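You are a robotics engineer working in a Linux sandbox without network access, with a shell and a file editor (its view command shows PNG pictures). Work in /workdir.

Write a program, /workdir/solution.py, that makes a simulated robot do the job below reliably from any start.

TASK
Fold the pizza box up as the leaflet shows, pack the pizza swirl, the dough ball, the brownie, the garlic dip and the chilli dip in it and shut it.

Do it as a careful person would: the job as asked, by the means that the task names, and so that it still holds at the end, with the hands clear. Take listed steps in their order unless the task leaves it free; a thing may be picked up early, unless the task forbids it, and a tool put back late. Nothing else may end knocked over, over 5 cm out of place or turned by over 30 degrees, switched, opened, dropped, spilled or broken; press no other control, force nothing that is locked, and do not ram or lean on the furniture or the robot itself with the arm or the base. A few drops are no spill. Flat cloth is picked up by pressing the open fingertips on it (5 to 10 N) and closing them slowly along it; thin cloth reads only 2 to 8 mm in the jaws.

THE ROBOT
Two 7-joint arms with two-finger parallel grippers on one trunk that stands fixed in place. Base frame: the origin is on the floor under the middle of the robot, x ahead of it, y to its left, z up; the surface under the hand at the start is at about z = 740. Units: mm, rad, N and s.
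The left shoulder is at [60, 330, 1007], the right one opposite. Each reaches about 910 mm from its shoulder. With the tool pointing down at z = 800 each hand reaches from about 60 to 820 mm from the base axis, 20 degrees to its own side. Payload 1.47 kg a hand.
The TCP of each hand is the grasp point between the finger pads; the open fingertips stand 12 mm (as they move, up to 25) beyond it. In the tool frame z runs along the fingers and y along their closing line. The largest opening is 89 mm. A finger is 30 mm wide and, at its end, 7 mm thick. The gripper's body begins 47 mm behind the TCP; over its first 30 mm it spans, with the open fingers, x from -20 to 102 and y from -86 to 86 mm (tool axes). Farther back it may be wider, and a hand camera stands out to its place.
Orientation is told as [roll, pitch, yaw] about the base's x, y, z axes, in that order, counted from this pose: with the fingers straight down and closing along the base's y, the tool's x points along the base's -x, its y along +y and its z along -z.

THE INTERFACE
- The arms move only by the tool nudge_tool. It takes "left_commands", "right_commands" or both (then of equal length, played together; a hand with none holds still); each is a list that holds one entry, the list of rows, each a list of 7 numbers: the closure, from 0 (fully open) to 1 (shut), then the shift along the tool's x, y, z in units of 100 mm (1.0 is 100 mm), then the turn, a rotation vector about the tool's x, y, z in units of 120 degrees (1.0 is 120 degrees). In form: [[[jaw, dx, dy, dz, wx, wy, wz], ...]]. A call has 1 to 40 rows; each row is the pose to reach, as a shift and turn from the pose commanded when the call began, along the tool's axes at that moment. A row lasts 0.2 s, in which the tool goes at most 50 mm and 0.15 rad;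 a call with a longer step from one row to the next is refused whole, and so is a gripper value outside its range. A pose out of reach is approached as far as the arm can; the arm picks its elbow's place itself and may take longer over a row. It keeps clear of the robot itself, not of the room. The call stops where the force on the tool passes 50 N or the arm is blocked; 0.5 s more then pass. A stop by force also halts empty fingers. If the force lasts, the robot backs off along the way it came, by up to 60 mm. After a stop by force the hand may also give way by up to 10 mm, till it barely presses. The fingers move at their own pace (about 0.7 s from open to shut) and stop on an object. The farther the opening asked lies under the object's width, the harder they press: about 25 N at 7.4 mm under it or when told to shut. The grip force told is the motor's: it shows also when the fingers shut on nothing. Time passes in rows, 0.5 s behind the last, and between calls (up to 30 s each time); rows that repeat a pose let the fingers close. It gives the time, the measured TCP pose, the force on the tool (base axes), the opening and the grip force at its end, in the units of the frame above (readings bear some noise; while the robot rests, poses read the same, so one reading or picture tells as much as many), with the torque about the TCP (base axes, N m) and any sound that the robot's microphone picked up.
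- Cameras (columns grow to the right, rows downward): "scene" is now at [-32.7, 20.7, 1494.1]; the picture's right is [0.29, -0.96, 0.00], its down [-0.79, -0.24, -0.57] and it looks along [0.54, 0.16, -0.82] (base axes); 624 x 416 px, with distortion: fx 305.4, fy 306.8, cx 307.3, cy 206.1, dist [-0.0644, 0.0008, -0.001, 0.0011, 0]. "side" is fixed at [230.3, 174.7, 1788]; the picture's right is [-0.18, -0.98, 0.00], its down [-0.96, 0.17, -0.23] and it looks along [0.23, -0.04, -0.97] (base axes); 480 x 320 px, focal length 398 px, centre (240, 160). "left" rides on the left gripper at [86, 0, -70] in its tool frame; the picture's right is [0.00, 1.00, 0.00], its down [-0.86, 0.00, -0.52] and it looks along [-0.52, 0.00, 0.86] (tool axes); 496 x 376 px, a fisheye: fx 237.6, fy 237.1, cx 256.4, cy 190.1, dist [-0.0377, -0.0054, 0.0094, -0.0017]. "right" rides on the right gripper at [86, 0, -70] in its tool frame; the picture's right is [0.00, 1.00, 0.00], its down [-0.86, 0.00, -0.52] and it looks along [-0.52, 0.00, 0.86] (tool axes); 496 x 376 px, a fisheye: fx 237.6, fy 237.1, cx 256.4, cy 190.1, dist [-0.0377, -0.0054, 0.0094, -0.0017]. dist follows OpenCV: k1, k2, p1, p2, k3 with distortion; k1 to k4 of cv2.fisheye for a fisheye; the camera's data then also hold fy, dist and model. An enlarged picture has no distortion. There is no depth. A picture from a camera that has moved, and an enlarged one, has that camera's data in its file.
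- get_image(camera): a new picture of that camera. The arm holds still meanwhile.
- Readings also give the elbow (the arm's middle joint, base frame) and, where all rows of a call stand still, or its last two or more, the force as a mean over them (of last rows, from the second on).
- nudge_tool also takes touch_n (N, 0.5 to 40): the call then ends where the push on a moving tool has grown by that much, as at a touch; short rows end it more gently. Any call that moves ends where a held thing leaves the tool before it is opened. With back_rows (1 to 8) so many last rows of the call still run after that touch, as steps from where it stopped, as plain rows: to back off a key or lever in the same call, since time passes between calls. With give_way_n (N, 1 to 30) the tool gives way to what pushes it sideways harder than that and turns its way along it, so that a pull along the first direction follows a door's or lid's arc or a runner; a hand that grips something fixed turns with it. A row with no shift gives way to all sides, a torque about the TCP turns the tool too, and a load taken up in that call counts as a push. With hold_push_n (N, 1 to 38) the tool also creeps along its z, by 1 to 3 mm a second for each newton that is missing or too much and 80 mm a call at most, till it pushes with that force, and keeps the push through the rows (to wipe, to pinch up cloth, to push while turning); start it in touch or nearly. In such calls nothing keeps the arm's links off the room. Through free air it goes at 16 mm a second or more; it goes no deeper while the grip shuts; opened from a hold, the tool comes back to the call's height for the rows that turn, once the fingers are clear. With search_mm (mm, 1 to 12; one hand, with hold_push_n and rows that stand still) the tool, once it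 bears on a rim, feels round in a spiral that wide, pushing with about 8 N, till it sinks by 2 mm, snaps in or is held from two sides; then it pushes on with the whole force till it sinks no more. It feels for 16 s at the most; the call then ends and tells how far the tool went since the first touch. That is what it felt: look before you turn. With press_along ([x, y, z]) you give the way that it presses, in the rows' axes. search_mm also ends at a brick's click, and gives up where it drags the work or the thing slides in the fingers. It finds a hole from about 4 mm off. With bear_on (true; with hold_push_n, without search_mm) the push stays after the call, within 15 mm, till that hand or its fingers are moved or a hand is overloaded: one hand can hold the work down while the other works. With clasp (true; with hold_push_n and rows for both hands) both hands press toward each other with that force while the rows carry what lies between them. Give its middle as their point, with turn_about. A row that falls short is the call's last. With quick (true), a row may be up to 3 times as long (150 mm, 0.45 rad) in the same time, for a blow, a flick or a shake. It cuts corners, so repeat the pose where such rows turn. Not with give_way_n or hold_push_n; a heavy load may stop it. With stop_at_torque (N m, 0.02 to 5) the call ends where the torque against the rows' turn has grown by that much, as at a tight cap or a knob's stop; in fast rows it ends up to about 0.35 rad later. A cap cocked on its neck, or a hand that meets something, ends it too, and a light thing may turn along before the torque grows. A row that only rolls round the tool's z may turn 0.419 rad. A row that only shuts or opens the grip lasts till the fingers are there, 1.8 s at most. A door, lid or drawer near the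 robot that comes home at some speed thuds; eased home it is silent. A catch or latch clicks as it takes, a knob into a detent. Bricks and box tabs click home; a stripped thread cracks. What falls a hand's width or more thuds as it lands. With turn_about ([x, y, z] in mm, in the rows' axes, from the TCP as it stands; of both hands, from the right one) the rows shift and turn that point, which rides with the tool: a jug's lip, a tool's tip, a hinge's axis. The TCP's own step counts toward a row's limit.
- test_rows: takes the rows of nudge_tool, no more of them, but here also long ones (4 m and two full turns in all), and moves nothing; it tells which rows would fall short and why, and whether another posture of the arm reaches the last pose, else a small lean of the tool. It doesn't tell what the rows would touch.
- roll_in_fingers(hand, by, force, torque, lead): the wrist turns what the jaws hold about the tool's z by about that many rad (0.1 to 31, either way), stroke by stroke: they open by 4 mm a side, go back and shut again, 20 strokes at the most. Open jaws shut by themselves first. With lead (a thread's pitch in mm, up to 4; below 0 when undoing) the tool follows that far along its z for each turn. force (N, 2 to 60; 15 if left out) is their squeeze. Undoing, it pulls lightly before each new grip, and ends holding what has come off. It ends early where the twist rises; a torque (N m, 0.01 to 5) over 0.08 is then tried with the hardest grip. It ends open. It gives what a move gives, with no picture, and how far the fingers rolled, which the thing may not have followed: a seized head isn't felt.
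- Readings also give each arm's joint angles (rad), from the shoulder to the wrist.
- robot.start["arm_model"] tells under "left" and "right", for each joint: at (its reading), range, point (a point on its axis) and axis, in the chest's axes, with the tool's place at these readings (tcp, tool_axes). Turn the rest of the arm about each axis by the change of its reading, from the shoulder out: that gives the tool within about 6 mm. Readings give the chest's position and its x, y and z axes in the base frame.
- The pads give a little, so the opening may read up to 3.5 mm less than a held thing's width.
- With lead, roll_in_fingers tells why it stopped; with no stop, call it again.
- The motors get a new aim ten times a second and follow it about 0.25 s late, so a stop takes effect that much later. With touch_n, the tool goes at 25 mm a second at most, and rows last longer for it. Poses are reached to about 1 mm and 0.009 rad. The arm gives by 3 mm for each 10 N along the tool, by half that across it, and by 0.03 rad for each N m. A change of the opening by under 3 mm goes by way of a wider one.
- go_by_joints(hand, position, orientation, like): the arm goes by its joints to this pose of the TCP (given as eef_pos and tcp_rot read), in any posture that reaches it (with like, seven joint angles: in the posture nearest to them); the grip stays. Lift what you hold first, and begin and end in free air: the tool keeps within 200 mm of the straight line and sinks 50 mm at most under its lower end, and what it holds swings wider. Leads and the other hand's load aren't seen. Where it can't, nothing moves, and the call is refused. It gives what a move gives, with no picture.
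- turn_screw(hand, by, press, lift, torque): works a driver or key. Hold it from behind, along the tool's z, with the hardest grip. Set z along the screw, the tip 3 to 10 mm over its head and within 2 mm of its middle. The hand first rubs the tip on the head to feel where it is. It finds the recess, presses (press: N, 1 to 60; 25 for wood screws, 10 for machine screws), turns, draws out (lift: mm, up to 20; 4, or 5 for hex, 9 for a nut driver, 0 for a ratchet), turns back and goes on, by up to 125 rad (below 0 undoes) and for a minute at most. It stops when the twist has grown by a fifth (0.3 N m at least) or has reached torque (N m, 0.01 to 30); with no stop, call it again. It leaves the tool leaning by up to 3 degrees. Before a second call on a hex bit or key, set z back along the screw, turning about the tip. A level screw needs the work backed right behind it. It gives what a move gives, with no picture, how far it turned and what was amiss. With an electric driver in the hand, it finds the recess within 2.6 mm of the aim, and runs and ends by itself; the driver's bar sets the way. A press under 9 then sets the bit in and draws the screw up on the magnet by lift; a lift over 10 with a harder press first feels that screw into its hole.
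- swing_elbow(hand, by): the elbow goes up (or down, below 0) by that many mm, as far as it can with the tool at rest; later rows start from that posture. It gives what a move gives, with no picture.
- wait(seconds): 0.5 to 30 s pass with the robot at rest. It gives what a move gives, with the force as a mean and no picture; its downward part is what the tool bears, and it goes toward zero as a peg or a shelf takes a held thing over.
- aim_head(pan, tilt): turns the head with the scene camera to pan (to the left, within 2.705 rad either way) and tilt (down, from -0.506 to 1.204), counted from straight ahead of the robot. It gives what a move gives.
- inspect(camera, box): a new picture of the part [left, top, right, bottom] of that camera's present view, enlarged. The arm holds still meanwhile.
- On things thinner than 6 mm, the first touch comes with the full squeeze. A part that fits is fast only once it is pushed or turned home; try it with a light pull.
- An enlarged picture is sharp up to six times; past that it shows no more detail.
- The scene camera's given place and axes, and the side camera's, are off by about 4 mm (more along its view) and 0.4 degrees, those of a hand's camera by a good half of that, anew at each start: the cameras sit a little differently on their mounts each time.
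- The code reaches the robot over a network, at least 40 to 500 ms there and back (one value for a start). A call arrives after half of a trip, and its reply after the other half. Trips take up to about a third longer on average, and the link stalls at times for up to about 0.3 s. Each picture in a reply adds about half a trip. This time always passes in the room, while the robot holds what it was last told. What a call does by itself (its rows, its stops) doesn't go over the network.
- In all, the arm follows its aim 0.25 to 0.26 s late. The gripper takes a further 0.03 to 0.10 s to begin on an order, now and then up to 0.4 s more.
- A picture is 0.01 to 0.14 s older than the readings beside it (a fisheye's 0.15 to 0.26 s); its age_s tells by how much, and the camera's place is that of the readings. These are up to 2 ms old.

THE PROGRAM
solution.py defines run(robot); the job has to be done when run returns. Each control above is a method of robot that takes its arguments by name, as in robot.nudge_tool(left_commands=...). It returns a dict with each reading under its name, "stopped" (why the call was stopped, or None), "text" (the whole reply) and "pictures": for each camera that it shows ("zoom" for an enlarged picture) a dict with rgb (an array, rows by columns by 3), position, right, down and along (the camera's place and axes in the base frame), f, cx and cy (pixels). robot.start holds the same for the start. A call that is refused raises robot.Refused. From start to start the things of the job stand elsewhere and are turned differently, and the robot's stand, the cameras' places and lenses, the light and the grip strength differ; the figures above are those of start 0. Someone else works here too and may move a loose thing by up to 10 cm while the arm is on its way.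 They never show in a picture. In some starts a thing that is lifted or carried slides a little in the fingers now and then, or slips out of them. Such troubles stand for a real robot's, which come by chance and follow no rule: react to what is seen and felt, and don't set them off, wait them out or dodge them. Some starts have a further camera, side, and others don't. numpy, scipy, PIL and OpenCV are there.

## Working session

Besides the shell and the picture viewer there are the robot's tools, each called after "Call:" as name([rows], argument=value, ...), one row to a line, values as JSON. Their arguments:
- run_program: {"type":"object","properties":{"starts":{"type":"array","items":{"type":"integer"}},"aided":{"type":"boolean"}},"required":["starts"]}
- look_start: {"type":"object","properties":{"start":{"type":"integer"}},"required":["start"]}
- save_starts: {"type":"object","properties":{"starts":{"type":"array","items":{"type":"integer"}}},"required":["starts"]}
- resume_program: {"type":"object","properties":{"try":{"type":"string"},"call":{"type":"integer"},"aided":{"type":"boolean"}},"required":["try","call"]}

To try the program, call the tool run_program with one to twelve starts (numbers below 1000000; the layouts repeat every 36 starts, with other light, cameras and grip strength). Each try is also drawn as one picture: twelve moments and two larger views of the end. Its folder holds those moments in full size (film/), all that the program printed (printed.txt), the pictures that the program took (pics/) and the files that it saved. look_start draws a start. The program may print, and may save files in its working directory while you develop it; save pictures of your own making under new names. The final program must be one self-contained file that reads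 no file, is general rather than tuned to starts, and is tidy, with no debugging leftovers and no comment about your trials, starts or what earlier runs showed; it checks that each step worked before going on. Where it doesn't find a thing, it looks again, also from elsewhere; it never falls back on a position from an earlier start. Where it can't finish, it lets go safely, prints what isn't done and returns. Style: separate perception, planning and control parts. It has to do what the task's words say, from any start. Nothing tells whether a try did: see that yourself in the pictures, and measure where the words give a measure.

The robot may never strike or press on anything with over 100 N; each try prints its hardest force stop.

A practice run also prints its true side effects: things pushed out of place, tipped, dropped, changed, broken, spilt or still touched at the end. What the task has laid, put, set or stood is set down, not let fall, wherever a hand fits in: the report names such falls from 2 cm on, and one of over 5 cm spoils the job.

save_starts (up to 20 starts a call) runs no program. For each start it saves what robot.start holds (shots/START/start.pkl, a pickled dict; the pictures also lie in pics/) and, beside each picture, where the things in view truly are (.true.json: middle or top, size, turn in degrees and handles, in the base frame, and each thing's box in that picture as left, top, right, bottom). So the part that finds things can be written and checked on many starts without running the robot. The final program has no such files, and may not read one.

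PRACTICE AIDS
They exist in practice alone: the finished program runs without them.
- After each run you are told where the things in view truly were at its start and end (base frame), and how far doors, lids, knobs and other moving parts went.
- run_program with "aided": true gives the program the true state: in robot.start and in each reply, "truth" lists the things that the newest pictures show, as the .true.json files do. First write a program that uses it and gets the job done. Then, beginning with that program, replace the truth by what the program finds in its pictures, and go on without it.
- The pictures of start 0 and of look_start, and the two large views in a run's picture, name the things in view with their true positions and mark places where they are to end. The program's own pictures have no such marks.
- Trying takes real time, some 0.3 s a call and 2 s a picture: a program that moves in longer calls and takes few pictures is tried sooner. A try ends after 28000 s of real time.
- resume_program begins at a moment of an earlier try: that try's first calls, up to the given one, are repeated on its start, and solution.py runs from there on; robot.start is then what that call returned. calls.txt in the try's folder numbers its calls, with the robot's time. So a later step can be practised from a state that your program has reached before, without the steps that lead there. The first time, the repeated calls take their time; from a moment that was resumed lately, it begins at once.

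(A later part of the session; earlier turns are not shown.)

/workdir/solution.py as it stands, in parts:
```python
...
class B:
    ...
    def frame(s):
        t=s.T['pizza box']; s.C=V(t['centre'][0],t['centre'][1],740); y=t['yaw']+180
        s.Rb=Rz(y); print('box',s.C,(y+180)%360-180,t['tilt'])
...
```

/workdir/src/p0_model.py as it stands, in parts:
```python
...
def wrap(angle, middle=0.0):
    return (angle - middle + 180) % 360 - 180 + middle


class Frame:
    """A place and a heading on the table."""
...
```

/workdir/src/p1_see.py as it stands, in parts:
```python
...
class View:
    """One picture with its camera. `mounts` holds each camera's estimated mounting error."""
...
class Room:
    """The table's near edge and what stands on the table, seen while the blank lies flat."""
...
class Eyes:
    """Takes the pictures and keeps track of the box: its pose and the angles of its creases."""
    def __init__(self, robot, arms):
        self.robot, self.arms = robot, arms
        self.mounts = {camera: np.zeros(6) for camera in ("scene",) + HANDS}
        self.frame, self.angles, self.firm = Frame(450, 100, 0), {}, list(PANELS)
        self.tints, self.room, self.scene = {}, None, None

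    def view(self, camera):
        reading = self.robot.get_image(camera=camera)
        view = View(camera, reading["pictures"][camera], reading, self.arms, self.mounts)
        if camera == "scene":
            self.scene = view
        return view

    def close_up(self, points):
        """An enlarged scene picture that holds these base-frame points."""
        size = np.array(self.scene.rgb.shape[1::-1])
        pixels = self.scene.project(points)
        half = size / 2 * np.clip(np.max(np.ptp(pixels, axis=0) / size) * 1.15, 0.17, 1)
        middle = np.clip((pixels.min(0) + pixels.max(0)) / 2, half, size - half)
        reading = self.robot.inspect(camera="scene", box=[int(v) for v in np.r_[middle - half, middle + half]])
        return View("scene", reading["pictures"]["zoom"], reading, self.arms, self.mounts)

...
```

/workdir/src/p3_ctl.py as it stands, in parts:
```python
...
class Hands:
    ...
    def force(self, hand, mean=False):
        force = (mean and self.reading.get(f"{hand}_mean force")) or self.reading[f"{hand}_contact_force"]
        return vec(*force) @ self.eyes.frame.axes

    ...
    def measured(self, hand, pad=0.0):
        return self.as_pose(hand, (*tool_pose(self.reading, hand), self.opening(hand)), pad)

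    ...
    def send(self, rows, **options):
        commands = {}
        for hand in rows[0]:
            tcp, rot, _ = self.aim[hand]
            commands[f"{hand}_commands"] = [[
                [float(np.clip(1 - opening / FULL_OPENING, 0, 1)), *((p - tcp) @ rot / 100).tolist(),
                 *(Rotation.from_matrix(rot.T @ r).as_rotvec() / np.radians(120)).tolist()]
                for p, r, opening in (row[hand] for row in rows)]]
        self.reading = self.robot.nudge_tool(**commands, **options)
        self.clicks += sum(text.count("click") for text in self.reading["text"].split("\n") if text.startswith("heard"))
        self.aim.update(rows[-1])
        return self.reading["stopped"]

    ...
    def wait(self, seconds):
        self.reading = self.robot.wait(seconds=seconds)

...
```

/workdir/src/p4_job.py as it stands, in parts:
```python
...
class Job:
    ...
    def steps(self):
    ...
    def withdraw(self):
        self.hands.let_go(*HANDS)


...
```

View /workdir/leaf.png

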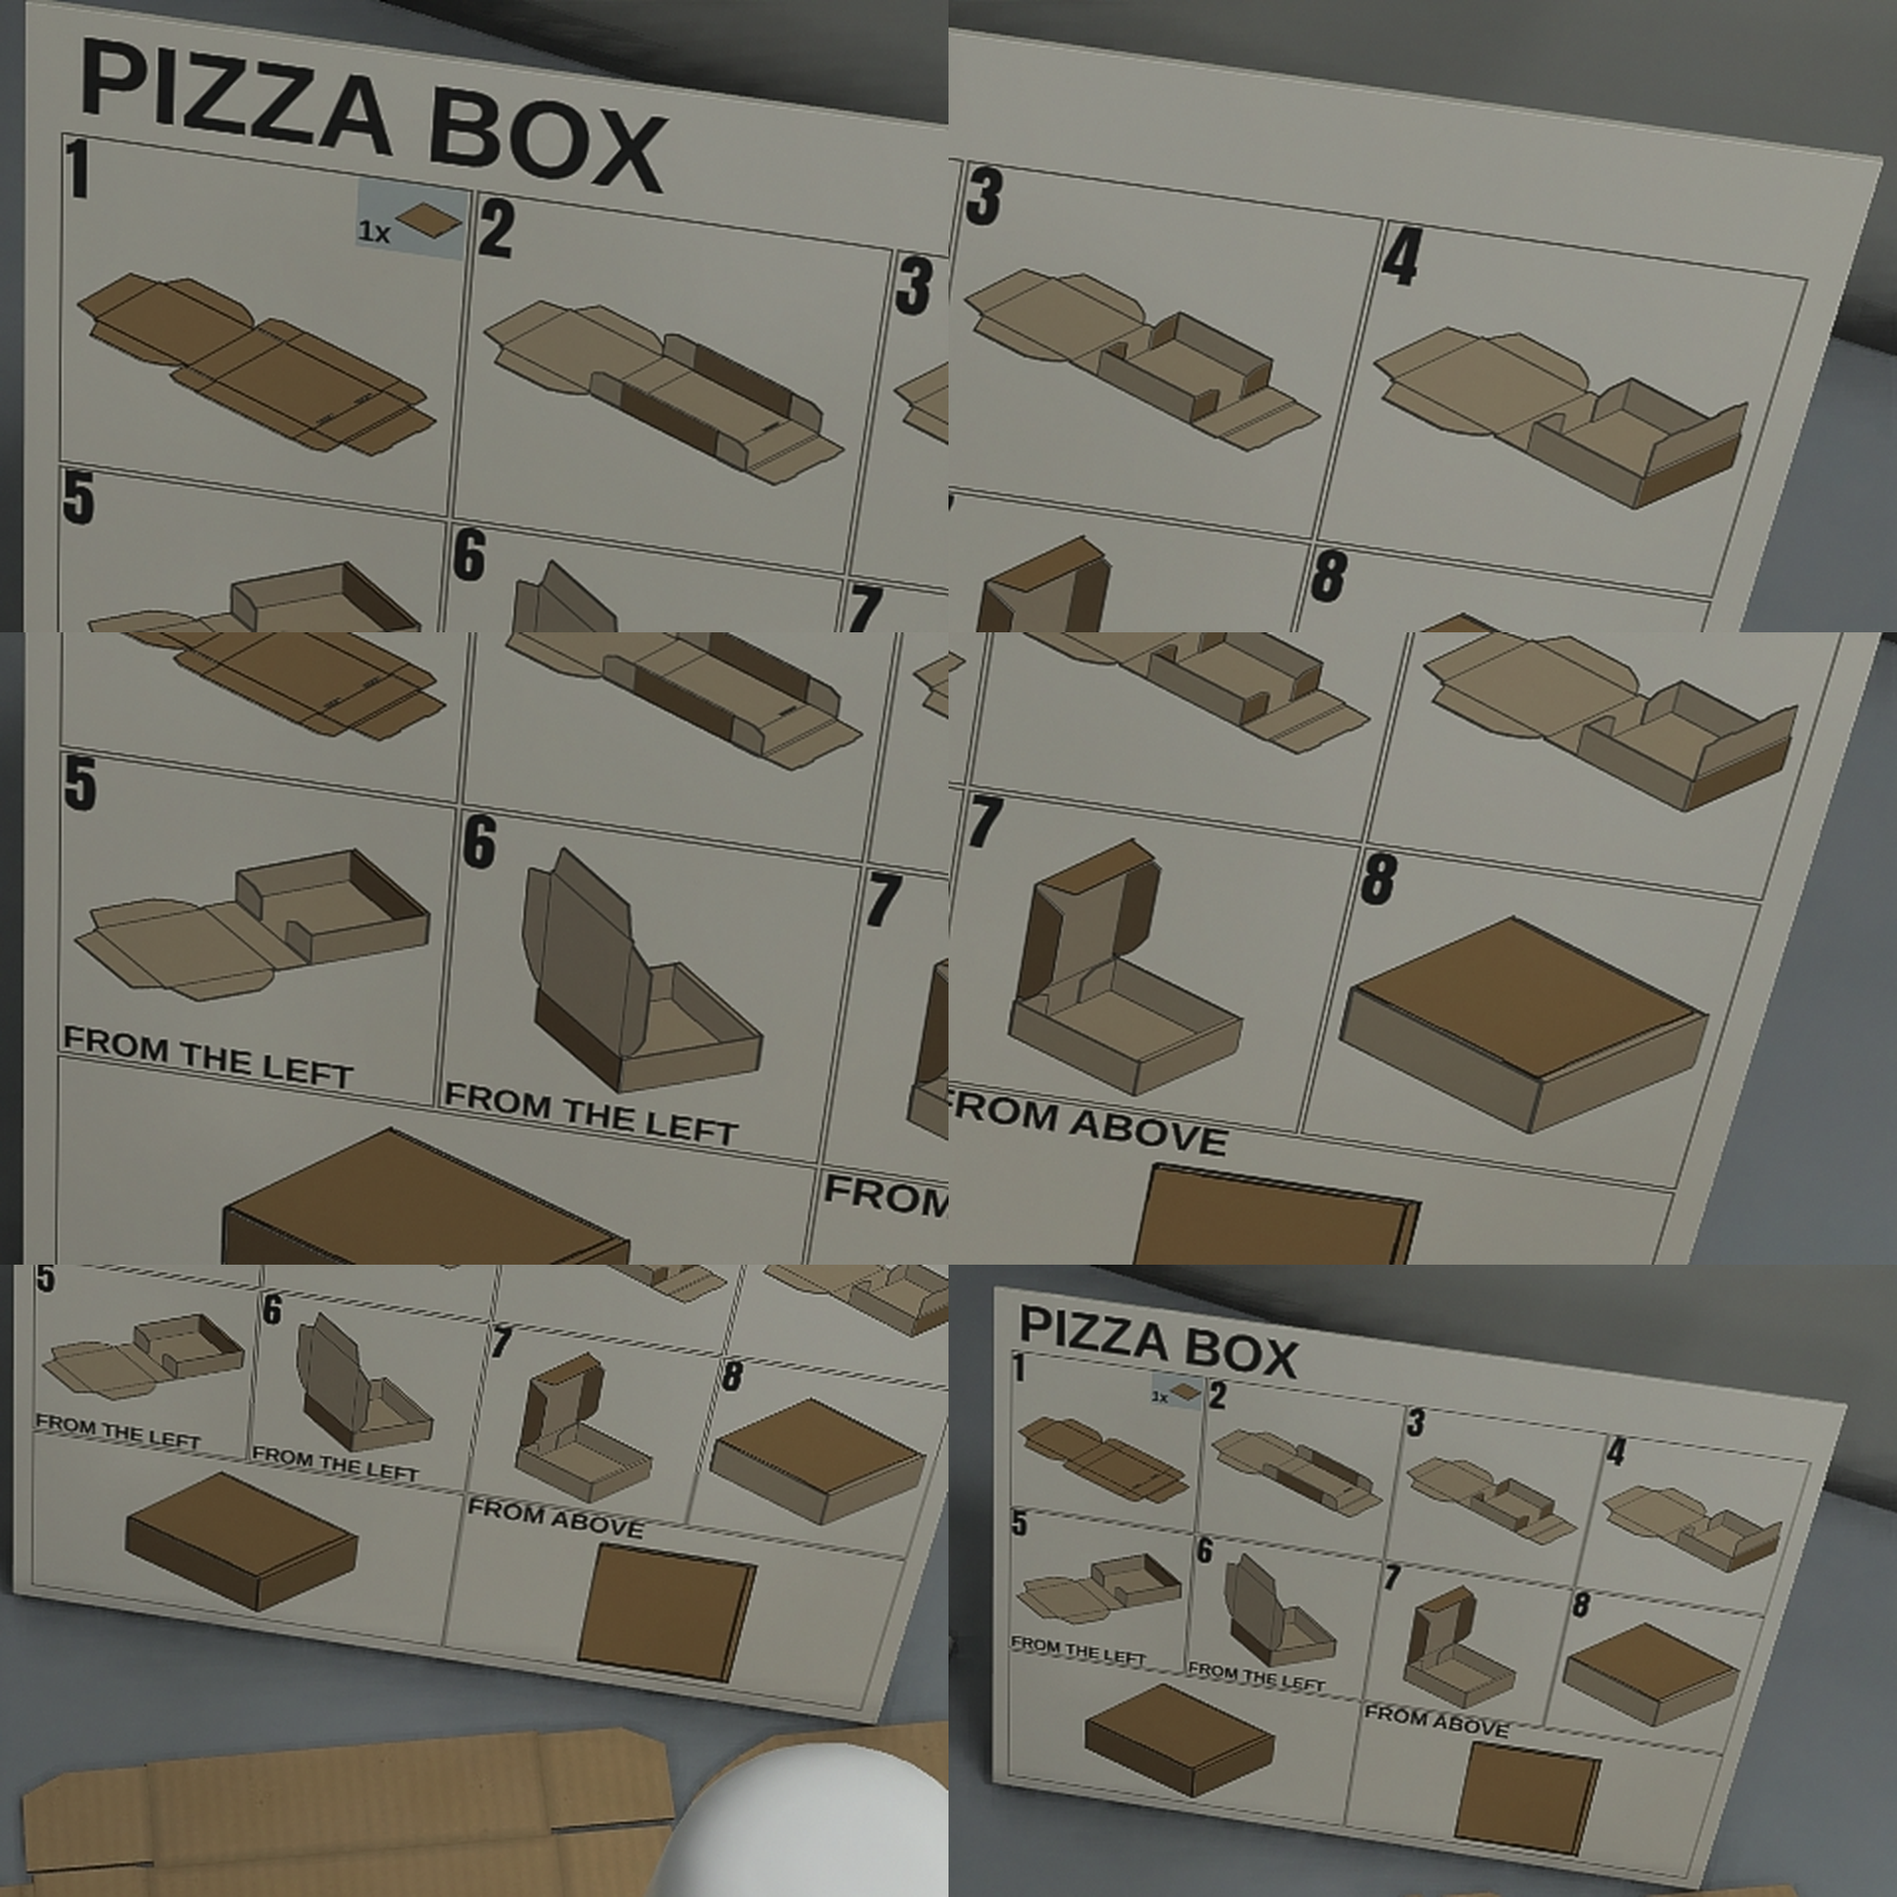

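```bash
cd /workdir; cat dev/t1.py; echo ------; cat dev/t6.py; echo ------; cat dev/t5.py; ls dev; ls runs | tail -5; ls runs/046_start2
```

```text
import pickle,json,glob,sys,time
exec(open('src/p0_model.py').read()+open('src/p1_see.py').read())
np.set_printoptions(precision=1,suppress=True,linewidth=200)
def truth(i):
    T={}
    for f in glob.glob(f'shots/{i}/pics/*.true.json'):
        d=json.load(open(f)); d=d if isinstance(d,list) else d.get('things',d)
        for t in d: T[t['name']]=t
    return T
def load(i):
    s=pickle.load(open(f'shots/{i}/start.pkl','rb')); arms={h:ArmModel(s,h) for h in HANDS}; mounts={c:np.zeros(6) for c in HANDS+('scene',)}
    return s,[View(c,s['pictures'][c],s,arms,mounts) for c in ('scene','left','right')],mounts
def draw(v,m,fr,z=2):
    im=cv2.resize(v.data['rgb'],None,fx=z,fy=z,interpolation=cv2.INTER_CUBIC)
    for p in v.project(fr.to_base(m.points)): cv2.circle(im,tuple(np.round((p+.5)*z-.5).astype(int)),0,(0,255,0))
    return im
if __name__=='__main__':
  for i in range(36):
    s,vs,mounts=load(i); b=truth(i)['pizza box']; t0=time.time()
    g=search_box(vs,{},Frame(470,130,0),np.arange(-180,180,4),300); t1=time.time()
    f=fit_box(vs,{},list(PANELS),g,True); t2=time.time()
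    ms=[match_edges(v,f,{},list(PANELS),2.5) for v in vs]
    rms=[np.std(np.sum((m.view.project(f.to_base(m.points))-m.pixels)*m.normals,1)) for m in ms]
    print(i,vec(g.x,g.y,g.yaw)-vec(*b['centre'][:2],wrap(b['yaw']+180)),vec(f.x,f.y,f.yaw)-vec(*b['centre'][:2],wrap(b['yaw']+180)),[f'{len(m.points)}/{m.expected}' for m in ms],np.round(rms,2).tolist(),mounts['scene'],mounts['right'],'%.1f %.1f'%(t1-t0,t2-t1))
------
import pickle,time
exec(''.join(open(f'src/{n}.py').read() for n in ('p0_model','p1_see','p2_plan','p3_ctl','p4_job')))
np.set_printoptions(precision=0,suppress=True,linewidth=200)
rooms=pickle.load(open('dev/rooms.pkl','rb')); s=pickle.load(open('shots/2/start.pkl','rb')); arms={h:ArmModel(s,h) for h in HANDS}
for i,(d,f) in rooms.items():
    room=Room.__new__(Room); room.__dict__=d; out=f'{i} e{room.edge:.0f} {vec(*f)}'; t0=time.time()
    for needs in (TRAY_NEEDS,LID_NEEDS):
        g=choose_place(room,arms,needs,Frame(*f)); ol=np.concatenate([PANELS[name].rim[::6] for name in needs.panels])
        sp=[np.linalg.norm((g.to_base(np.c_[p,np.zeros(len(p))])-arms[h].shoulder)[:,:2],axis=1) for h,p in needs.wrists.items()]
        out+=f' | {vec(g.x,g.y,g.yaw)} ol{room.clearance(g.to_base(ol)).min():.0f} cl{room.clearance(g.to_base(needs.clear)).min():.0f} tb{room.inland(g.to_base(needs.on_table)).min():.0f} r{np.concatenate(sp).min():.0f}-{np.concatenate(sp).max():.0f}'
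    print(out,'%.1f'%(time.time()-t0))
------
exec(open('dev/t1.py').read().split("if __name__")[0])
from PIL import Image
tiles=[]; rooms={}
for i in range(36):
    s,vs,mounts=load(i); T=truth(i); b=T['pizza box']; f=fit_box(vs,{},list(PANELS),Frame(*b['centre'][:2],wrap(b['yaw']+180)),True)
    t0=time.time(); tints=table_tints(vs,f); room=Room(vs,f,tints); rooms[i]=(room.__dict__,(f.x,f.y,f.yaw)); t1=time.time(); out=''
    for n in FOODS:
        g=find_food(vs,tints,n,vec(520,350),420)
        out+=' | '+('None' if g is None else '%d %d %.2f'%(*(g.point[:2]-T[n]['centre'][:2]),g.score) if n in T else '?')
    print(i,room.edge,round(room.slope,2),out,'%.1f %.1f'%(t1-t0,time.time()-t1))
    G=table_grid(room.xs,room.ys,0); im=vs[0].sample(vs[0].rgb,vs[0].project(G))*1.; im[room.blocked>0]=im[room.blocked>0]*.5+(120,0,120); im[np.abs(room.inland(G))<3]=(0,255,0)
    im=np.ascontiguousarray(im[::-1,::-1][25:,10:-30]).astype(np.uint8); cv2.putText(im,str(i),(5,20),0,.6,(255,255,0)); tiles.append(im)
pickle.dump(rooms,open('dev/rooms.pkl','wb'))
Image.fromarray(np.vstack([np.hstack(tiles[6*k:6*k+6]) for k in range(6)])).save('v.png')
e1.py
e10.py
e11.py
e12.py
e2.py
e3.py
e4.py
e5.py
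e6.py
e7.py
e8.py
e9.py
fitk.py
fitk2.py
grect.py
layouts.py
lib0.py
lib1.py
lib2.py
lib3.py
lib4.py
rect.py
rooms.pkl
sheet.py
t1.py
t2.py
t3.py
t4.py
t5.py
t6.py
042_start2
043_start2
044_start2
045_start2
046_start2
calls.txt
film
film.png
log.pkl
pics
printed.txt
s2_11.png
s3.png
solution.py
```

```bash
cd /workdir; head -12 runs/046_start2/calls.txt | cut -c1-200; tail -3 runs/046_start2/calls.txt | cut -c1-200; head -c 1500 shots/2/pics/000_scene.true.json; sed -n 1,40p dev/lib1.py
```

```text
1 1.5 s go_by_joints
2 4.0 s go_by_joints
3 4.0 s inspect
4 5.8 s nudge_tool
5 7.4 s nudge_tool
6 10.8 s nudge_tool
7 13.1 s nudge_tool
8 16.4 s nudge_tool
9 17.6 s nudge_tool
10 18.9 s nudge_tool
11 20.3 s nudge_tool
12 21.6 s nudge_tool
292 533.7 s get_image
293 554.2 s wait
294 554.3 s inspect
{"time_s": 0.0, "things": [{"name": "pizza box", "centre": [477.0, 122.0, 741.0], "size": [183.0, 193.0, 3.0], "yaw": -178.0, "tilt": 0, "foot_top_z": [740.0, 743.0], "box": [325, 192, 418, 272]}, {"name": "pizza swirl", "centre": [456.0, 439.0, 761.0], "size": [53.0, 53.0, 23.0], "yaw": 77.0, "tilt": 0, "foot_top_z": [750.0, 773.0], "box": [257, 176, 277, 194]}, {"name": "pizza box inside", "top": [477.0, 121.0, 743.0], "size": [156.0, 156.0], "yaw": -178.0}, {"name": "dough ball", "centre": [549.0, 418.0, 764.0], "size": [46.0, 46.0, 29.0], "yaw": 117.0, "tilt": 0, "foot_top_z": [750.0, 779.0], "box": [282, 160, 297, 174]}, {"name": "brownie", "centre": [642.0, 397.0, 760.0], "size": [48.0, 42.0, 21.0], "yaw": 85.0, "tilt": 0, "foot_top_z": [750.0, 771.0], "box": [301, 140, 321, 158]}, {"name": "garlic dip", "centre": [519.0, 504.0, 762.0], "size": [47.0, 47.0, 24.0], "yaw": -103.0, "tilt": 0, "foot_top_z": [750.0, 774.0], "box": [252, 155, 268, 170]}, {"name": "chilli dip", "centre":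 [613.0, 483.0, 762.0], "size": [47.0, 47.0, 24.0], "yaw": -83.0, "tilt": 0, "foot_top_z": [750.0, 774.0], "box": [274, 138, 289, 153]}, {"name": "pizza box back wall", "centre": [481.0, -1.0, 741.0], "moves": "turns", "axis": [-1.0, -0.03, 0.0], "pivot": [480.0, 26.0, 741.0], "now": -0.0, "shut_open": [90.0, 0.0], "box": [397, 216, 437, 280]}, {"name": "pizza box right back ear", "centre": [363.0, -4.0, 741.0], "handles": [[368.0, -26.0, 741.0]], "moves": "turns", "axis": [-1.0, -0.03, 0.0], "import numpy as np, cv2, pickle, time
from scipy.spatial.transform import Rotation as Rot, Slerp
from PIL import Image
np.set_printoptions(precision=1,suppress=True,linewidth=200)
R0=np.diag([-1.,1.,-1.])
def rpy2R(r): return Rot.from_euler('xyz',r).as_matrix()@R0
def R2rpy(R): return Rot.from_matrix(R@R0.T).as_euler('xyz')
def Rz(a): return Rot.from_euler('z',a,degrees=True).as_matrix()
def Rx(a): return Rot.from_euler('x',a,degrees=True).as_matrix()
def Ry(a): return Rot.from_euler('y',a,degrees=True).as_matrix()
def sind(a): return np.sin(np.radians(a))
def cosd(a): return np.cos(np.radians(a))
def V(*a): return np.array(a,float)
TIP=V(0,0,24.5)
HS=('left','right')
SHORT={'left side':'Ls','right side':'Rs','left front ear':'Lfe','right front ear':'Rfe','left back ear':'Lbe','right back ear':'Rbe','front wall':'f1','wall top':'f2','inner wall':'f3','back wall':'k1','lid':'k2','lid flap':'k3','left lid wing':'Lw','right lid wing':'Rw'}
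LOG=[]
class B:
    def __init__(s,robot):
        s.r=robot; s.last=robot.start; s.cmd={}
        for h in HS: s.sync(h)
        s.jaw={h:(1. if robot.start[h+'_width']<2 else 1-robot.start[h+'_width']/89) for h in HS}
        s.C=V(0,0,740); s.Rb=np.eye(3); s.T={}; s.cams={}
        s.note(robot.start)
    def note(s,r):
        for t in r.get('truth') or []: s.T[t['name'].replace('pizza box ','')]=t
        for k,p in (r.get('pictures') or {}).items(): s.cams[k]=p
    def frame(s):
        t=s.T['pizza box']; s.C=V(t['centre'][0],t['centre'][1],740); y=t['yaw']+180
        s.Rb=Rz(y); print('box',s.C,(y+180)%360-180,t['tilt'])
    def meas(s,h): return V(*s.last[h+'_eef_pos']),rpy2R(s.last[h+'_tcp_rot'])
    def sync(s,h): s.cmd[h]=s.meas(h)
    def W(s,p): return s.C+s.Rb@V(*p)
    def at(s,h,off=TIP):
        p,R=s.meas(h); return s.Rb.T@(p+R@off-s.C)
    def cat(s,h,off=TIP):
        p,R=s.cmd[h]; return s.Rb.T@(p+R@off-s.C)
    def ori(s,h): return s.Rb.T@s.cmd[h][1]
    def F(s,h): return s.Rb.T@V(*s.last.get(h+'_mean force',s.last[h+'_contact_force']))
    def plan(s,h,wps,off=TIP,v=30,w=0.13):
```

```bash
cd /workdir; python dev/t6.py
```

```text
0 e240 [401.  62.  -8.] | [464.  84.   0.] ol8 cl8 tb58 r285-695 | [440. 108.   0.] ol38 cl4 tb46 r404-639 3.4
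1 e240 [435. 174.  -3.] | [424. 168.  -3.] ol4 cl-8 tb17 r215-634 | [428. 212.   0.] ol46 cl4 tb34 r433-665 3.0
2 e292 [478. 121.   2.] | [480. 120.   3.] ol8 cl26 tb21 r282-694 | [448. 156.   0.] ol48 cl4 tb2 r430-662 2.5
3 e188 [368. 183.   4.] | [392. 168.  -3.] ol4 cl-12 tb37 r184-604 | [388. 212.   0.] ol39 cl4 tb46 r399-629 2.5
4 e292 [467.  96. -33.] | [460.  76.   0.] ol8 cl30 tb2 r286-694 | [448. 116.   0.] ol48 cl4 tb2 r415-649 2.6
5 e184 [370. 110.  20.] | [376.  72.   6.] ol4 cl-4 tb25 r233-607 | [412. 112.   0.] ol20 cl4 tb74 r380-614 3.2
6 e196 [329. 255.  -1.] | [452.  16.  15.] ol-16 cl13 tb92 r339-678 | [428. 260.   0.] ol11 cl4 tb78 r410-687 3.3
7 e230 [381. 182.   3.] | [464. 120.  -3.] ol4 cl-4 tb70 r269-687 | [440. 164.   0.] ol40 cl4 tb54 r427-657 3.1
8 e288 [447. 233.  18.] | [484. 168.   0.] ol4 cl-4 tb30 r270-689 | [444. 212.   0.] ol48 cl4 tb2 r447-679 2.8
9 e236 [453.  91. -23.] | [456.  80.   0.] ol8 cl4 tb54 r281-689 | [440. 116.   0.] ol40 cl4 tb50 r407-642 2.7
10 e284 [449. 176.  26.] | [492. 176.   0.] ol8 cl44 tb42 r276-695 | [440. 216.   0.] ol48 cl4 tb2 r441-678 3.2
11 e284 [461. 121. -15.] | [484. 132.   3.] ol12 cl22 tb33 r280-695 | [440. 164.   0.] ol48 cl4 tb2 r427-657 2.9
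12 e340 [508. 205. -36.] | [508. 180.  12.] ol4 cl6 tb3 r285-696 | [560. 208. -15.] ol36 cl4 tb0 r490-697 2.5
13 e188 [413.  51. -13.] | [428. 116.  -6.] ol4 cl-4 tb75 r240-658 | [420. 148.   0.] ol8 cl4 tb77 r402-633 2.8
14 e188 [464. 188. -26.] | [456. 196.  -6.] ol6 cl-4 tb101 r245-660 | [432. 212.   0.] ol9 cl4 tb90 r436-669 3.5
15 e288 [417. 288.  12.] | [484. 268.  -9.] ol36 cl4 tb30 r283-685 | [456. 264.  -3.] ol44 cl4 tb-0 r428-695 2.9
16 e240 [451. 134.  15.] | [472. 124.   0.] ol4 cl4 tb66 r273-690 | [440. 168.   0.] ol48 cl4 tb46 r429-659 2.5
17 e230 [366. 187.  15.] | [396.   8.  -9.] ol-12 cl-11 tb-0 r279-682 | [412. 212.   0.] ol48 cl4 tb28 r419-650 3.1
18 e336 [475. 169.   8.] | [500. 200.   3.] ol8 cl8 tb-0 r276-696 | [532. 160.  -9.] ol36 cl4 tb0 r467-691 3.6
19 e292 [618. 188.  -1.] | [492. 176.   0.] ol12 cl44 tb34 r276-695 | [448. 212.   0.] ol48 cl4 tb2 r450-683 2.8
20 e190 [459. 190.  -9.] | [424. 240. -15.] ol20 cl-8 tb72 r235-649 | [432. 212.   0.] ol9 cl4 tb87 r436-669 3.5
21 e232 [410. 179.  22.] | [400.  16.  -9.] ol-16 cl-17 tb2 r276-681 | [432. 264.   0.] ol48 cl4 tb46 r412-692 3.4
22 e288 [536. 127.   3.] | [460.  76.   0.] ol12 cl20 tb6 r286-694 | [444. 112.   0.] ol48 cl4 tb2 r410-644 3.3
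23 e236 [428. 259. -10.] | [464. 228.   0.] ol4 cl-4 tb60 r241-658 | [432. 264.   0.] ol44 cl4 tb42 r412-692 2.9
24 e336 [482. 166.  -3.] | [500. 144.   9.] ol20 cl-17 tb-2 r290-699 | [532. 164.  -9.] ol40 cl4 tb1 r469-692 2.8
25 e436 [651.  45. -34.] | [584. 188.  15.] ol-68 cl-46 tb-16 r355-766 | [644.  68. -15.] ol4 cl-26 tb-12 r518-748 2.9
26 e188 [418. 113.  11.] | [444. 112.   3.] ol4 cl4 tb89 r254-662 | [440. 156.   0.] ol40 cl4 tb98 r423-654 3.2
27 e288 [467. 181.  25.] | [456. 220.  12.] ol4 cl-11 tb3 r224-639 | [472. 268.  -6.] ol47 cl4 tb2 r436-693 3.5
28 e236 [416. 133. -17.] | [480. 168.  -9.] ol4 cl4 tb78 r277-693 | [440. 212.   0.] ol35 cl4 tb50 r443-676 2.6
29 e292 [473. 130. -32.] | [476. 120.   0.] ol4 cl12 tb18 r279-695 | [448. 164.   0.] ol48 cl4 tb2 r434-665 2.4
30 e188 [369. 122.  18.] | [472. 144.   0.] ol4 cl-4 tb118 r266-684 | [432. 164.   0.] ol34 cl4 tb90 r420-650 2.3
31 e188 [373. 208.  -1.] | [372. 272. -15.] ol16 cl-20 tb20 r194-663 | [400. 244.   0.] ol21 cl4 tb58 r392-654 2.7
32 e192 [482. 165.  -3.] | [464.  16.  12.] ol-9 cl18 tb107 r342-696 | [436. 260.   0.] ol16 cl4 tb90 r417-694 3.5
33 e240 [511. 158. -10.] | [476. 136.  -3.] ol11 cl4 tb69 r274-693 | [440. 164.   0.] ol38 cl4 tb46 r427-657 2.6
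34 e292 [552. 250. -25.] | [500. 228.  -3.] ol11 cl21 tb41 r282-695 | [476. 264.  -6.] ol44 cl-4 tb2 r441-695 2.6
35 e288 [469. 215. -17.] | [488. 252.  -9.] ol24 cl4 tb34 r284-681 | [456. 264.  -3.] ol40 cl-4 tb-0 r428-695 3.4
```

```bash
cd /workdir; cat > dev/wrap.py <<'EOF'


# ================= development wrapper =================
import pickle, base64, zlib, traceback, time as _time
np.set_printoptions(precision=1, suppress=True, linewidth=220)
SHORT={'left side':'Fs','right side':'Ns','left front ear':'Ffe','right front ear':'Nfe','left back ear':'Fbe','right back ear':'Nbe','front wall':'f1','wall top':'f2','inner wall':'f3','back wall':'k1','lid':'k2','lid flap':'k3','left lid wing':'Fw','right lid wing':'Nw'}
class Spy:
    def __init__(s, robot, n=0):
        s._r=robot; s.n=n; s.start=robot.start; s.Refused=robot.Refused; s.T={}; s.job=None; s.log=open('calls_log.txt','w'); s.t=robot.start['t']; s.note(robot.start)
    def note(s,r):
        s.t=r.get('t',s.t)
        for t in r.get('truth') or []: s.T[t['name'].replace('pizza box ','')]=t
    def angles(s):
        return ' '.join('%s=%.0f'%(v,s.T[k]['now']) for k,v in SHORT.items() if k in s.T and abs(s.T[k]['now'])>.7)
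    def __getattr__(s,name):
        f=getattr(s._r,name)
        def call(**k):
            try: r=f(**k)
            except s.Refused as e:
                print('REFUSED',name,e); raise
            s.n+=1; s.note(r)
            if name in('nudge_tool','wait','go_by_joints','swing_elbow'):
                who=traceback.extract_stack()[:-1]; who='>'.join(f.name for f in who if f.name not in('run','send','<lambda>','<module>','<genexpr>','job_run'))[-60:]
                o='%d t=%.0f %s'%(s.n,s.t,who)
                if s.job:
                    H=s.job.hands; old=H.reading; H.reading=r
                    for h in HANDS:
                        if h+'_commands' in k or h in H.pressing:
                            m=H.measured(h); o+=' | %s%s n%d %s y%.0f l%s w%.1f F%s'%(h[0].upper(),'' if h+'_commands' in k else '(still)',len(k.get(h+'_commands',[[]])[0]),m[:3],m[3],m[4:6].round(),m[6],H.force(h))
                    H.reading=old
                notes=[l for l in r['text'].split('\n') if any(w in l for w in('out of reach','heard','leant','stopped','short'))]
                o+=' '+s.angles() if r.get('truth') else ''
                s.log.write(o+''.join('\n      ! '+l[:260] for l in notes)+'\n'); s.log.flush()
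                for l in notes:
                    if 'out of reach' in l or 'leant' in l or 'thud' in l: print('   !!',s.n,who[-30:],l[:200])
            return r
        return call
_locate=Eyes.locate
def locate(self,*a,**k):
    old=self.frame; v=_locate(self,*a,**k); s=self.robot; f=self.frame; b=s.T.get('pizza box')
    o='  look#%d t=%.0f %s moved %s'%(s.n,s.t,vec(f.x,f.y,f.yaw) if v else 'FAILED',vec(f.x-old.x,f.y-old.y,f.yaw-old.yaw))
    if b: o+=' err %s tilt %s %s'%(vec(f.x-b['centre'][0],f.y-b['centre'][1],wrap(f.yaw-b['yaw']-180)),b['tilt'],s.angles())
    print(o); s.log.write(o+'\n')
    return v
Eyes.locate=locate
def snapshot(job,spy,i):
    e,h=job.eyes,job.hands
    plain=lambda o,skip:{k:v for k,v in o.__dict__.items() if k not in skip}
    d=dict(step=i,n=spy.n,arms={k:a.__dict__ for k,a in job.arms.items()},eyes=plain(e,('robot','arms','frame','room','scene')),frame=(e.frame.x,e.frame.y,e.frame.yaw),room=e.room and e.room.__dict__,
           hands=plain(h,('robot','arms','eyes','reading')),job=plain(job,('robot','arms','eyes','hands','sightings')),reading={k:v for k,v in h.reading.items() if k not in('pictures',)})
    open('state_%d.bin'%i,'wb').write(zlib.compress(pickle.dumps(d)))
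def run(robot):
    st=STATE and pickle.loads(zlib.decompress(base64.b64decode(STATE)))
    spy=Spy(robot,st['n'] if st else 0); first=0
    if st:
        class A(ArmModel):
            def __init__(s,start,hand): s.__dict__.update(st['arms'][hand])
        globals()['ArmModel']=A; spy.start=st['reading']
    job=Job(spy); spy.job=job
    if st:
        first=st['step']; job.eyes.__dict__.update(st['eyes']); job.eyes.frame=Frame(*st['frame']); job.hands.__dict__.update(st['hands']); job.__dict__.update(st['job'])
        job.eyes.room=Room.__new__(Room); job.eyes.room.__dict__=st['room']; job.eyes.view('scene')
    t0=_time.time()
    try:
        for i,(name,step) in enumerate(job.steps()):
            if i<first: continue
            if i>first or not st: snapshot(job,spy,i)
            if i>=STOP: break
            print('== %d %s (call %d, t=%.0f, real %.0f)'%(i,name,spy.n,spy.t,_time.time()-t0)); spy.log.write('== %d %s\n'%(i,name))
            step()
        print('END t=%.0f'%spy.t,spy.angles())
    except Exception as e:
        print('FAILED call',spy.n,repr(e)[:300],'@',' > '.join('%s:%d'%(f.name,f.lineno) for f in traceback.extract_tb(e.__traceback__)[1:]),spy.angles())
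        for c in('scene','left','right'): job.eyes.view(c)
        job.withdraw()
EOF
cat > dev/build.py <<'EOF'
"""build.py [stop=N] [from=RUN:STEP] [final] [extra=FILE]"""
import sys,base64,pickle,zlib,glob
a=dict((x.split('=')+[1])[:2] for x in sys.argv[1:])
src=''.join(open(f'/workdir/src/{n}.py').read() for n in('p0_model','p1_see','p2_plan','p3_ctl','p4_job'))
if 'final' not in a:
    st=None
    if 'from' in a:
        r,k=a['from'].split(':'); f=glob.glob(f'/workdir/runs/{r}*/state_{k}.bin')[0]; b=open(f,'rb').read(); st=base64.b64encode(b).decode()
        print(f,'resume at call',pickle.loads(zlib.decompress(b))['n'])
    src+=open('/workdir/dev/wrap.py').read()+f'\nSTOP={a.get("stop",99)}\nSTATE={st!r}\n'
    if 'extra' in a: src+=open(a['extra']).read()
open('/workdir/solution.py','w').write(src); compile(src,'s','exec'); print(len(src.split('\n')),'lines')
EOF
cp solution.py dev/old_solution_046.py; python dev/build.py; python -m pyflakes solution.py 2>/dev/null | head
```

```text
1556 lines
```

Call:
run_program(starts=[2], aided=true)

```text
start 2: the program crashed; ended at 0 s after 2 calls; force stops 0; side effects: none; picture: runs/047_start2/film.png
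truly, at the start (base frame, mm): pizza box middle [477.0, 122.0, 741.0], turned -178.0 degrees; pizza swirl middle [456.0, 439.0, 761.0], turned 77.0 degrees; pizza box inside top [477.0, 121.0, 743.0], turned -178.0 degrees; dough ball middle [549.0, 418.0, 764.0], turned 117.0 degrees; brownie middle [642.0, 397.0, 760.0], turned 85.0 degrees; garlic dip middle [519.0, 504.0, 762.0], turned -103.0 degrees; chilli dip middle [613.0, 483.0, 762.0], turned -83.0 degrees; pizza box back wall middle [481.0, -1.0, 741.0], turned to -0.0 degrees (shut 90.0, open 0.0); pizza box right back ear middle [363.0, -4.0, 741.0], turned to 0.0 degrees (shut 90.0, open 0.0); pizza box lid middle [484.0, -119.0, 741.0], turned to 0.0 degrees (shut 90.0, open 0.0); pizza box left back ear middle [599.0, 3.0, 741.0], turned to 0.0 degrees (shut 90.0, open 0.0); pizza box right side middle [359.0, 119.0, 741.0], turned to 0.0 degrees (shut 90.0, open 0.0); pizza box right lid wing middle [377.0, -126.0, 741.0], turned to 0.0 degrees (shut 90.0, open 0.0); pizza box left side middle [595.0, 126.0, 741.0], turned to 0.0 degrees (shut 90.0, open 0.0); pizza box left lid wing middle [592.0, -119.0, 741.0], turned to 0.0 degrees (shut 90.0, open 0.0); white serving board middle [558.0, 457.0, 745.0], turned -103.0 degrees
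truly, at the end (base frame, mm): pizza box middle [477.0, 122.0, 741.0], turned -178.0 degrees; pizza swirl middle [456.0, 439.0, 761.0], turned 77.0 degrees; pizza box inside top [477.0, 121.0, 743.0], turned -178.0 degrees; dough ball middle [549.0, 418.0, 764.0], turned 117.0 degrees; brownie middle [642.0, 397.0, 760.0], turned 85.0 degrees; garlic dip middle [519.0, 504.0, 762.0], turned -103.0 degrees; chilli dip middle [613.0, 483.0, 762.0], turned -83.0 degrees; pizza box back wall middle [481.0, -1.0, 741.0], turned to -0.0 degrees (shut 90.0, open 0.0); pizza box right back ear middle [363.0, -4.0, 741.0], turned to 0.0 degrees (shut 90.0, open 0.0); pizza box lid middle [484.0, -119.0, 741.0], turned to 0.0 degrees (shut 90.0, open 0.0); pizza box left back ear middle [599.0, 3.0, 741.0], turned to 0.0 degrees (shut 90.0, open 0.0); pizza box right side middle [359.0, 119.0, 741.0], turned to 0.0 degrees (shut 90.0, open 0.0); pizza box right lid wing middle [377.0, -126.0, 741.0], turned to 0.0 degrees (shut 90.0, open 0.0); pizza box left side middle [595.0, 126.0, 741.0], turned to 0.0 degrees (shut 90.0, open 0.0); pizza box left lid wing middle [592.0, -119.0, 741.0], turned to 0.0 degrees (shut 90.0, open 0.0); white serving board middle [558.0, 457.0, 745.0], turned -103.0 degrees
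truly, parts that move: pizza box back wall turns from 90 (shut) to 0 (open) degrees: -0 at the start, -0 to -0 on the way, -0 at the end; pizza box right back ear turns from 90 (shut) to 0 (open) degrees: 0 at the start, 0 to 0 on the way, 0 at the end; pizza box lid turns from 90 (shut) to 0 (open) degrees: 0 at the start, 0 to 0 on the way, 0 at the end; pizza box left back ear turns from 90 (shut) to 0 (open) degrees: 0 at the start, 0 to 0 on the way, 0 at the end; pizza box right side turns from 90 (shut) to 0 (open) degrees: 0 at the start, 0 to 0 on the way, 0 at the end; pizza box right lid wing turns from 90 (shut) to 0 (open) degrees: 0 at the start, 0 to 0 on the way, 0 at the end; pizza box left side turns from 90 (shut) to 0 (open) degrees: 0 at the start, 0 to 0 on the way, 0 at the end; pizza box left lid wing turns from 90 (shut) to 0 (open) degrees: 0 at the start, 0 to 0 on the way, 0 at the end
== 0 find the blank (call 0, t=0, real 0)
FAILED call 1 KeyError('left_joint angles') @ survey:1171 > find_blank:576 > view:555 > __init__:229 > robot_capsules:202 
Traceback (most recent call last):
  File "solution.py", line 1547, in run
    step()
    ~~~~^^
  File "solution.py", line 1171, in survey
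    views = eyes.find_blank()
  File "solution.py", line 576, in find_blank
    views = [self.view(camera) for camera in self.mounts]
             ~~~~~~~~~^^^^^^^^
  File "solution.py", line 555, in view
    view = View(camera, reading["pictures"][camera], reading, self.arms, self.mounts)
  File "solution.py", line 229, in __init__
    self.capsules = [c[:3] for c in robot_capsules(arms, reading) if c[3] != camera]
                                    ~~~~~~~~~~~~~~^^^^^^^^^^^^^^^
  File "solution.py", line 202, in robot_capsules
    _, p, _ = arm.chain(reading[f"{hand}_joint angles"])
                        ~~~~~~~^^^^^^^^^^^^^^^^^^^^^^^^
KeyError: 'left_joint angles'

During handling of the above exception, another exception occurred:

Traceback (most recent call last):
  File "solution.py", line 1551, in run
    for c in('scene','left','right'): job.eyes.view(c)
                                      ~~~~~~~~~~~~~^^^
  File "solution.py", line 555, in view
    view = View(camera, reading["pictures"][camera], reading, self.arms, self.mounts)
  File "solution.py", line 229, in __init__
    self.capsules = [c[:3] for c in robot_capsules(arms, reading) if c[3] != camera]
                                    ~~~~~~~~~~~~~~^^^^^^^^^^^^^^^
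  File "solution.py", line 202, in robot_capsules
    _, p, _ = arm.chain(reading[f"{hand}_joint angles"])
                        ~~~~~~~^^^^^^^^^^^^^^^^^^^^^^^^
KeyError: 'left_joint angles'
```

```bash
cd /workdir; python - <<'EOF'
import re
p='src/p1_see.py'; s=open(p).read()
s=s.replace("""        self.robot, self.arms = robot, arms
        self.mounts""","""        self.robot, self.arms, self.reading = robot, arms, robot.start
        self.mounts""")
s=s.replace("""        reading = self.robot.get_image(camera=camera)
        view = View(camera, reading["pictures"][camera], reading, self.arms, self.mounts)""","""        picture = self.robot.get_image(camera=camera)["pictures"][camera]
        view = View(camera, picture, self.reading, self.arms, self.mounts)""")
s=s.replace("""        reading = self.robot.inspect(camera="scene", box=[int(v) for v in np.r_[middle - half, middle + half]])
        return View("scene", reading["pictures"]["zoom"], reading, self.arms, self.mounts)""","""        reply = self.robot.inspect(camera="scene", box=[int(v) for v in np.r_[middle - half, middle + half]])
        return View("scene", reply["pictures"]["zoom"], self.reading, self.arms, self.mounts)""")
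open(p,'w').write(s)
p='src/p3_ctl.py'; s=open(p).read()
s=s.replace("self.reading = self.robot.nudge_tool(","self.reading = self.eyes.reading = self.robot.nudge_tool(")
s=s.replace("self.reading = self.robot.wait(","self.reading = self.eyes.reading = self.robot.wait(")
open(p,'w').write(s)
p='dev/wrap.py'; s=open(p).read()
s=s.replace("('robot','arms','frame','room','scene')","('robot','arms','frame','room','scene','reading')")
open(p,'w').write(s)
EOF
python dev/build.py
```

```text
1556 lines
```

Call:
run_program(starts=[2], aided=true)

```text
start 2: the program ran to its end; ended at 65 s after 47 calls; force stops 1, the hardest at 50 N; side effects: none; picture: runs/048_start2/film.png
truly, at the start (base frame, mm): pizza box middle [477.0, 122.0, 741.0], turned -178.0 degrees; pizza swirl middle [456.0, 439.0, 761.0], turned 77.0 degrees; pizza box inside top [477.0, 121.0, 743.0], turned -178.0 degrees; dough ball middle [549.0, 418.0, 764.0], turned 117.0 degrees; brownie middle [642.0, 397.0, 760.0], turned 85.0 degrees; garlic dip middle [519.0, 504.0, 762.0], turned -103.0 degrees; chilli dip middle [613.0, 483.0, 762.0], turned -83.0 degrees; pizza box back wall middle [481.0, -1.0, 741.0], turned to -0.0 degrees (shut 90.0, open 0.0); pizza box right back ear middle [363.0, -4.0, 741.0], turned to 0.0 degrees (shut 90.0, open 0.0); pizza box lid middle [484.0, -119.0, 741.0], turned to 0.0 degrees (shut 90.0, open 0.0); pizza box left back ear middle [599.0, 3.0, 741.0], turned to 0.0 degrees (shut 90.0, open 0.0); pizza box right side middle [359.0, 119.0, 741.0], turned to 0.0 degrees (shut 90.0, open 0.0); pizza box right lid wing middle [377.0, -126.0, 741.0], turned to 0.0 degrees (shut 90.0, open 0.0); pizza box left side middle [595.0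, 126.0, 741.0], turned to 0.0 degrees (shut 90.0, open 0.0); pizza box left lid wing middle [592.0, -119.0, 741.0], turned to 0.0 degrees (shut 90.0, open 0.0); white serving board middle [558.0, 457.0, 745.0], turned -103.0 degrees
truly, at the end (base frame, mm): pizza box middle [472.0, 121.0, 741.0], turned -179.0 degrees; pizza swirl middle [456.0, 439.0, 761.0], turned 77.0 degrees; pizza box inside top [472.0, 119.0, 743.0], turned -179.0 degrees; dough ball middle [549.0, 418.0, 764.0], turned 117.0 degrees; brownie middle [642.0, 397.0, 760.0], turned 85.0 degrees; garlic dip middle [519.0, 504.0, 762.0], turned -103.0 degrees; chilli dip middle [613.0, 483.0, 762.0], turned -83.0 degrees; pizza box left side middle [590.0, 122.0, 742.0], turned to 0.5 degrees (shut 90.0, open 0.0); pizza box right side middle [353.0, 119.0, 742.0], turned to 0.1 degrees (shut 90.0, open 0.0); pizza box left back ear middle [591.0, 0.0, 742.0], turned to 0.1 degrees (shut 90.0, open 0.0); pizza box left front ear middle [588.0, 245.0, 742.0], turned to 0.0 degrees (shut 90.0, open 0.0); pizza box back wall middle [473.0, -2.0, 741.0], turned to 0.0 degrees (shut 90.0, open 0.0); pizza box front wall middle [470.0, 244.0, 742.0], turned to 0.0 degrees (shut 90.0, open 0.0); pizza box right back ear middle [355.0, -3.0, 742.0], turned to 0.2 degrees (shut 90.0, open 0.0); pizza box right front ear middle [352.0, 242.0, 742.0], turned to 0.0 degrees (shut 90.0, open 0.0); pizza box wall top middle [469.0, 274.0, 742.0], turned to -0.0 degrees (shut 90.0, open 0.0)
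truly, parts that move: pizza box back wall turns from 90 (shut) to 0 (open) degrees: -0 at the start, -0 to 0.1 on the way, 0 at the end; pizza box right back ear turns from 90 (shut) to 0 (open) degrees: 0 at the start, 0 to 0.2 on the way, 0.2 at the end; pizza box lid turns from 90 (shut) to 0 (open) degrees: 0 at the start, 0 to 0 on the way, 0 at the end; pizza box left back ear turns from 90 (shut) to 0 (open) degrees: 0 at the start, 0 to 0.1 on the way, 0.1 at the end; pizza box right side turns from 90 (shut) to 0 (open) degrees: 0 at the start, 0 to 0.2 on the way, 0.1 at the end; pizza box right lid wing turns from 90 (shut) to 0 (open) degrees: 0 at the start, 0 to 0.1 on the way, 0.1 at the end; pizza box left side turns from 90 (shut) to 0 (open) degrees: 0 at the start, 0 to 0.5 on the way, 0.5 at the end; pizza box left lid wing turns from 90 (shut) to 0 (open) degrees: 0 at the start, 0 to 0.1 on the way, 0.1 at the end
== 0 find the blank (call 0, t=0, real 0)
== 1 slide the blank to where the tray can be folded (call 16, t=15, real 41)
  look#19 t=15 [477.3 122.    1.6] moved [-0.3 -0.3  0. ] err [ 0.3 -0.  -0.4] tilt 0 
  look#30 t=38 [475.8 120.5   0.8] moved [-0.2  0.5  0.8] err [ 0.8 -0.5 -0.2] tilt 0 
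== 2 fold up the side walls (call 30, t=38, real 82)
  look#39 t=56 [476.1 120.8   0.7] moved [ 0.3  0.3 -0.1] err [ 1.1 -0.2 -0.3] tilt 0 
FAILED call 43 Trouble('stopped in row 3 (right hand): the force on the tool passed its limit at 50 N (the readings are from after the stop); the commanded pose is now the measured one') @ fold_sides:1252 > fold:1236 > lift:1227 > lift_edge:1102 > push:1042
```

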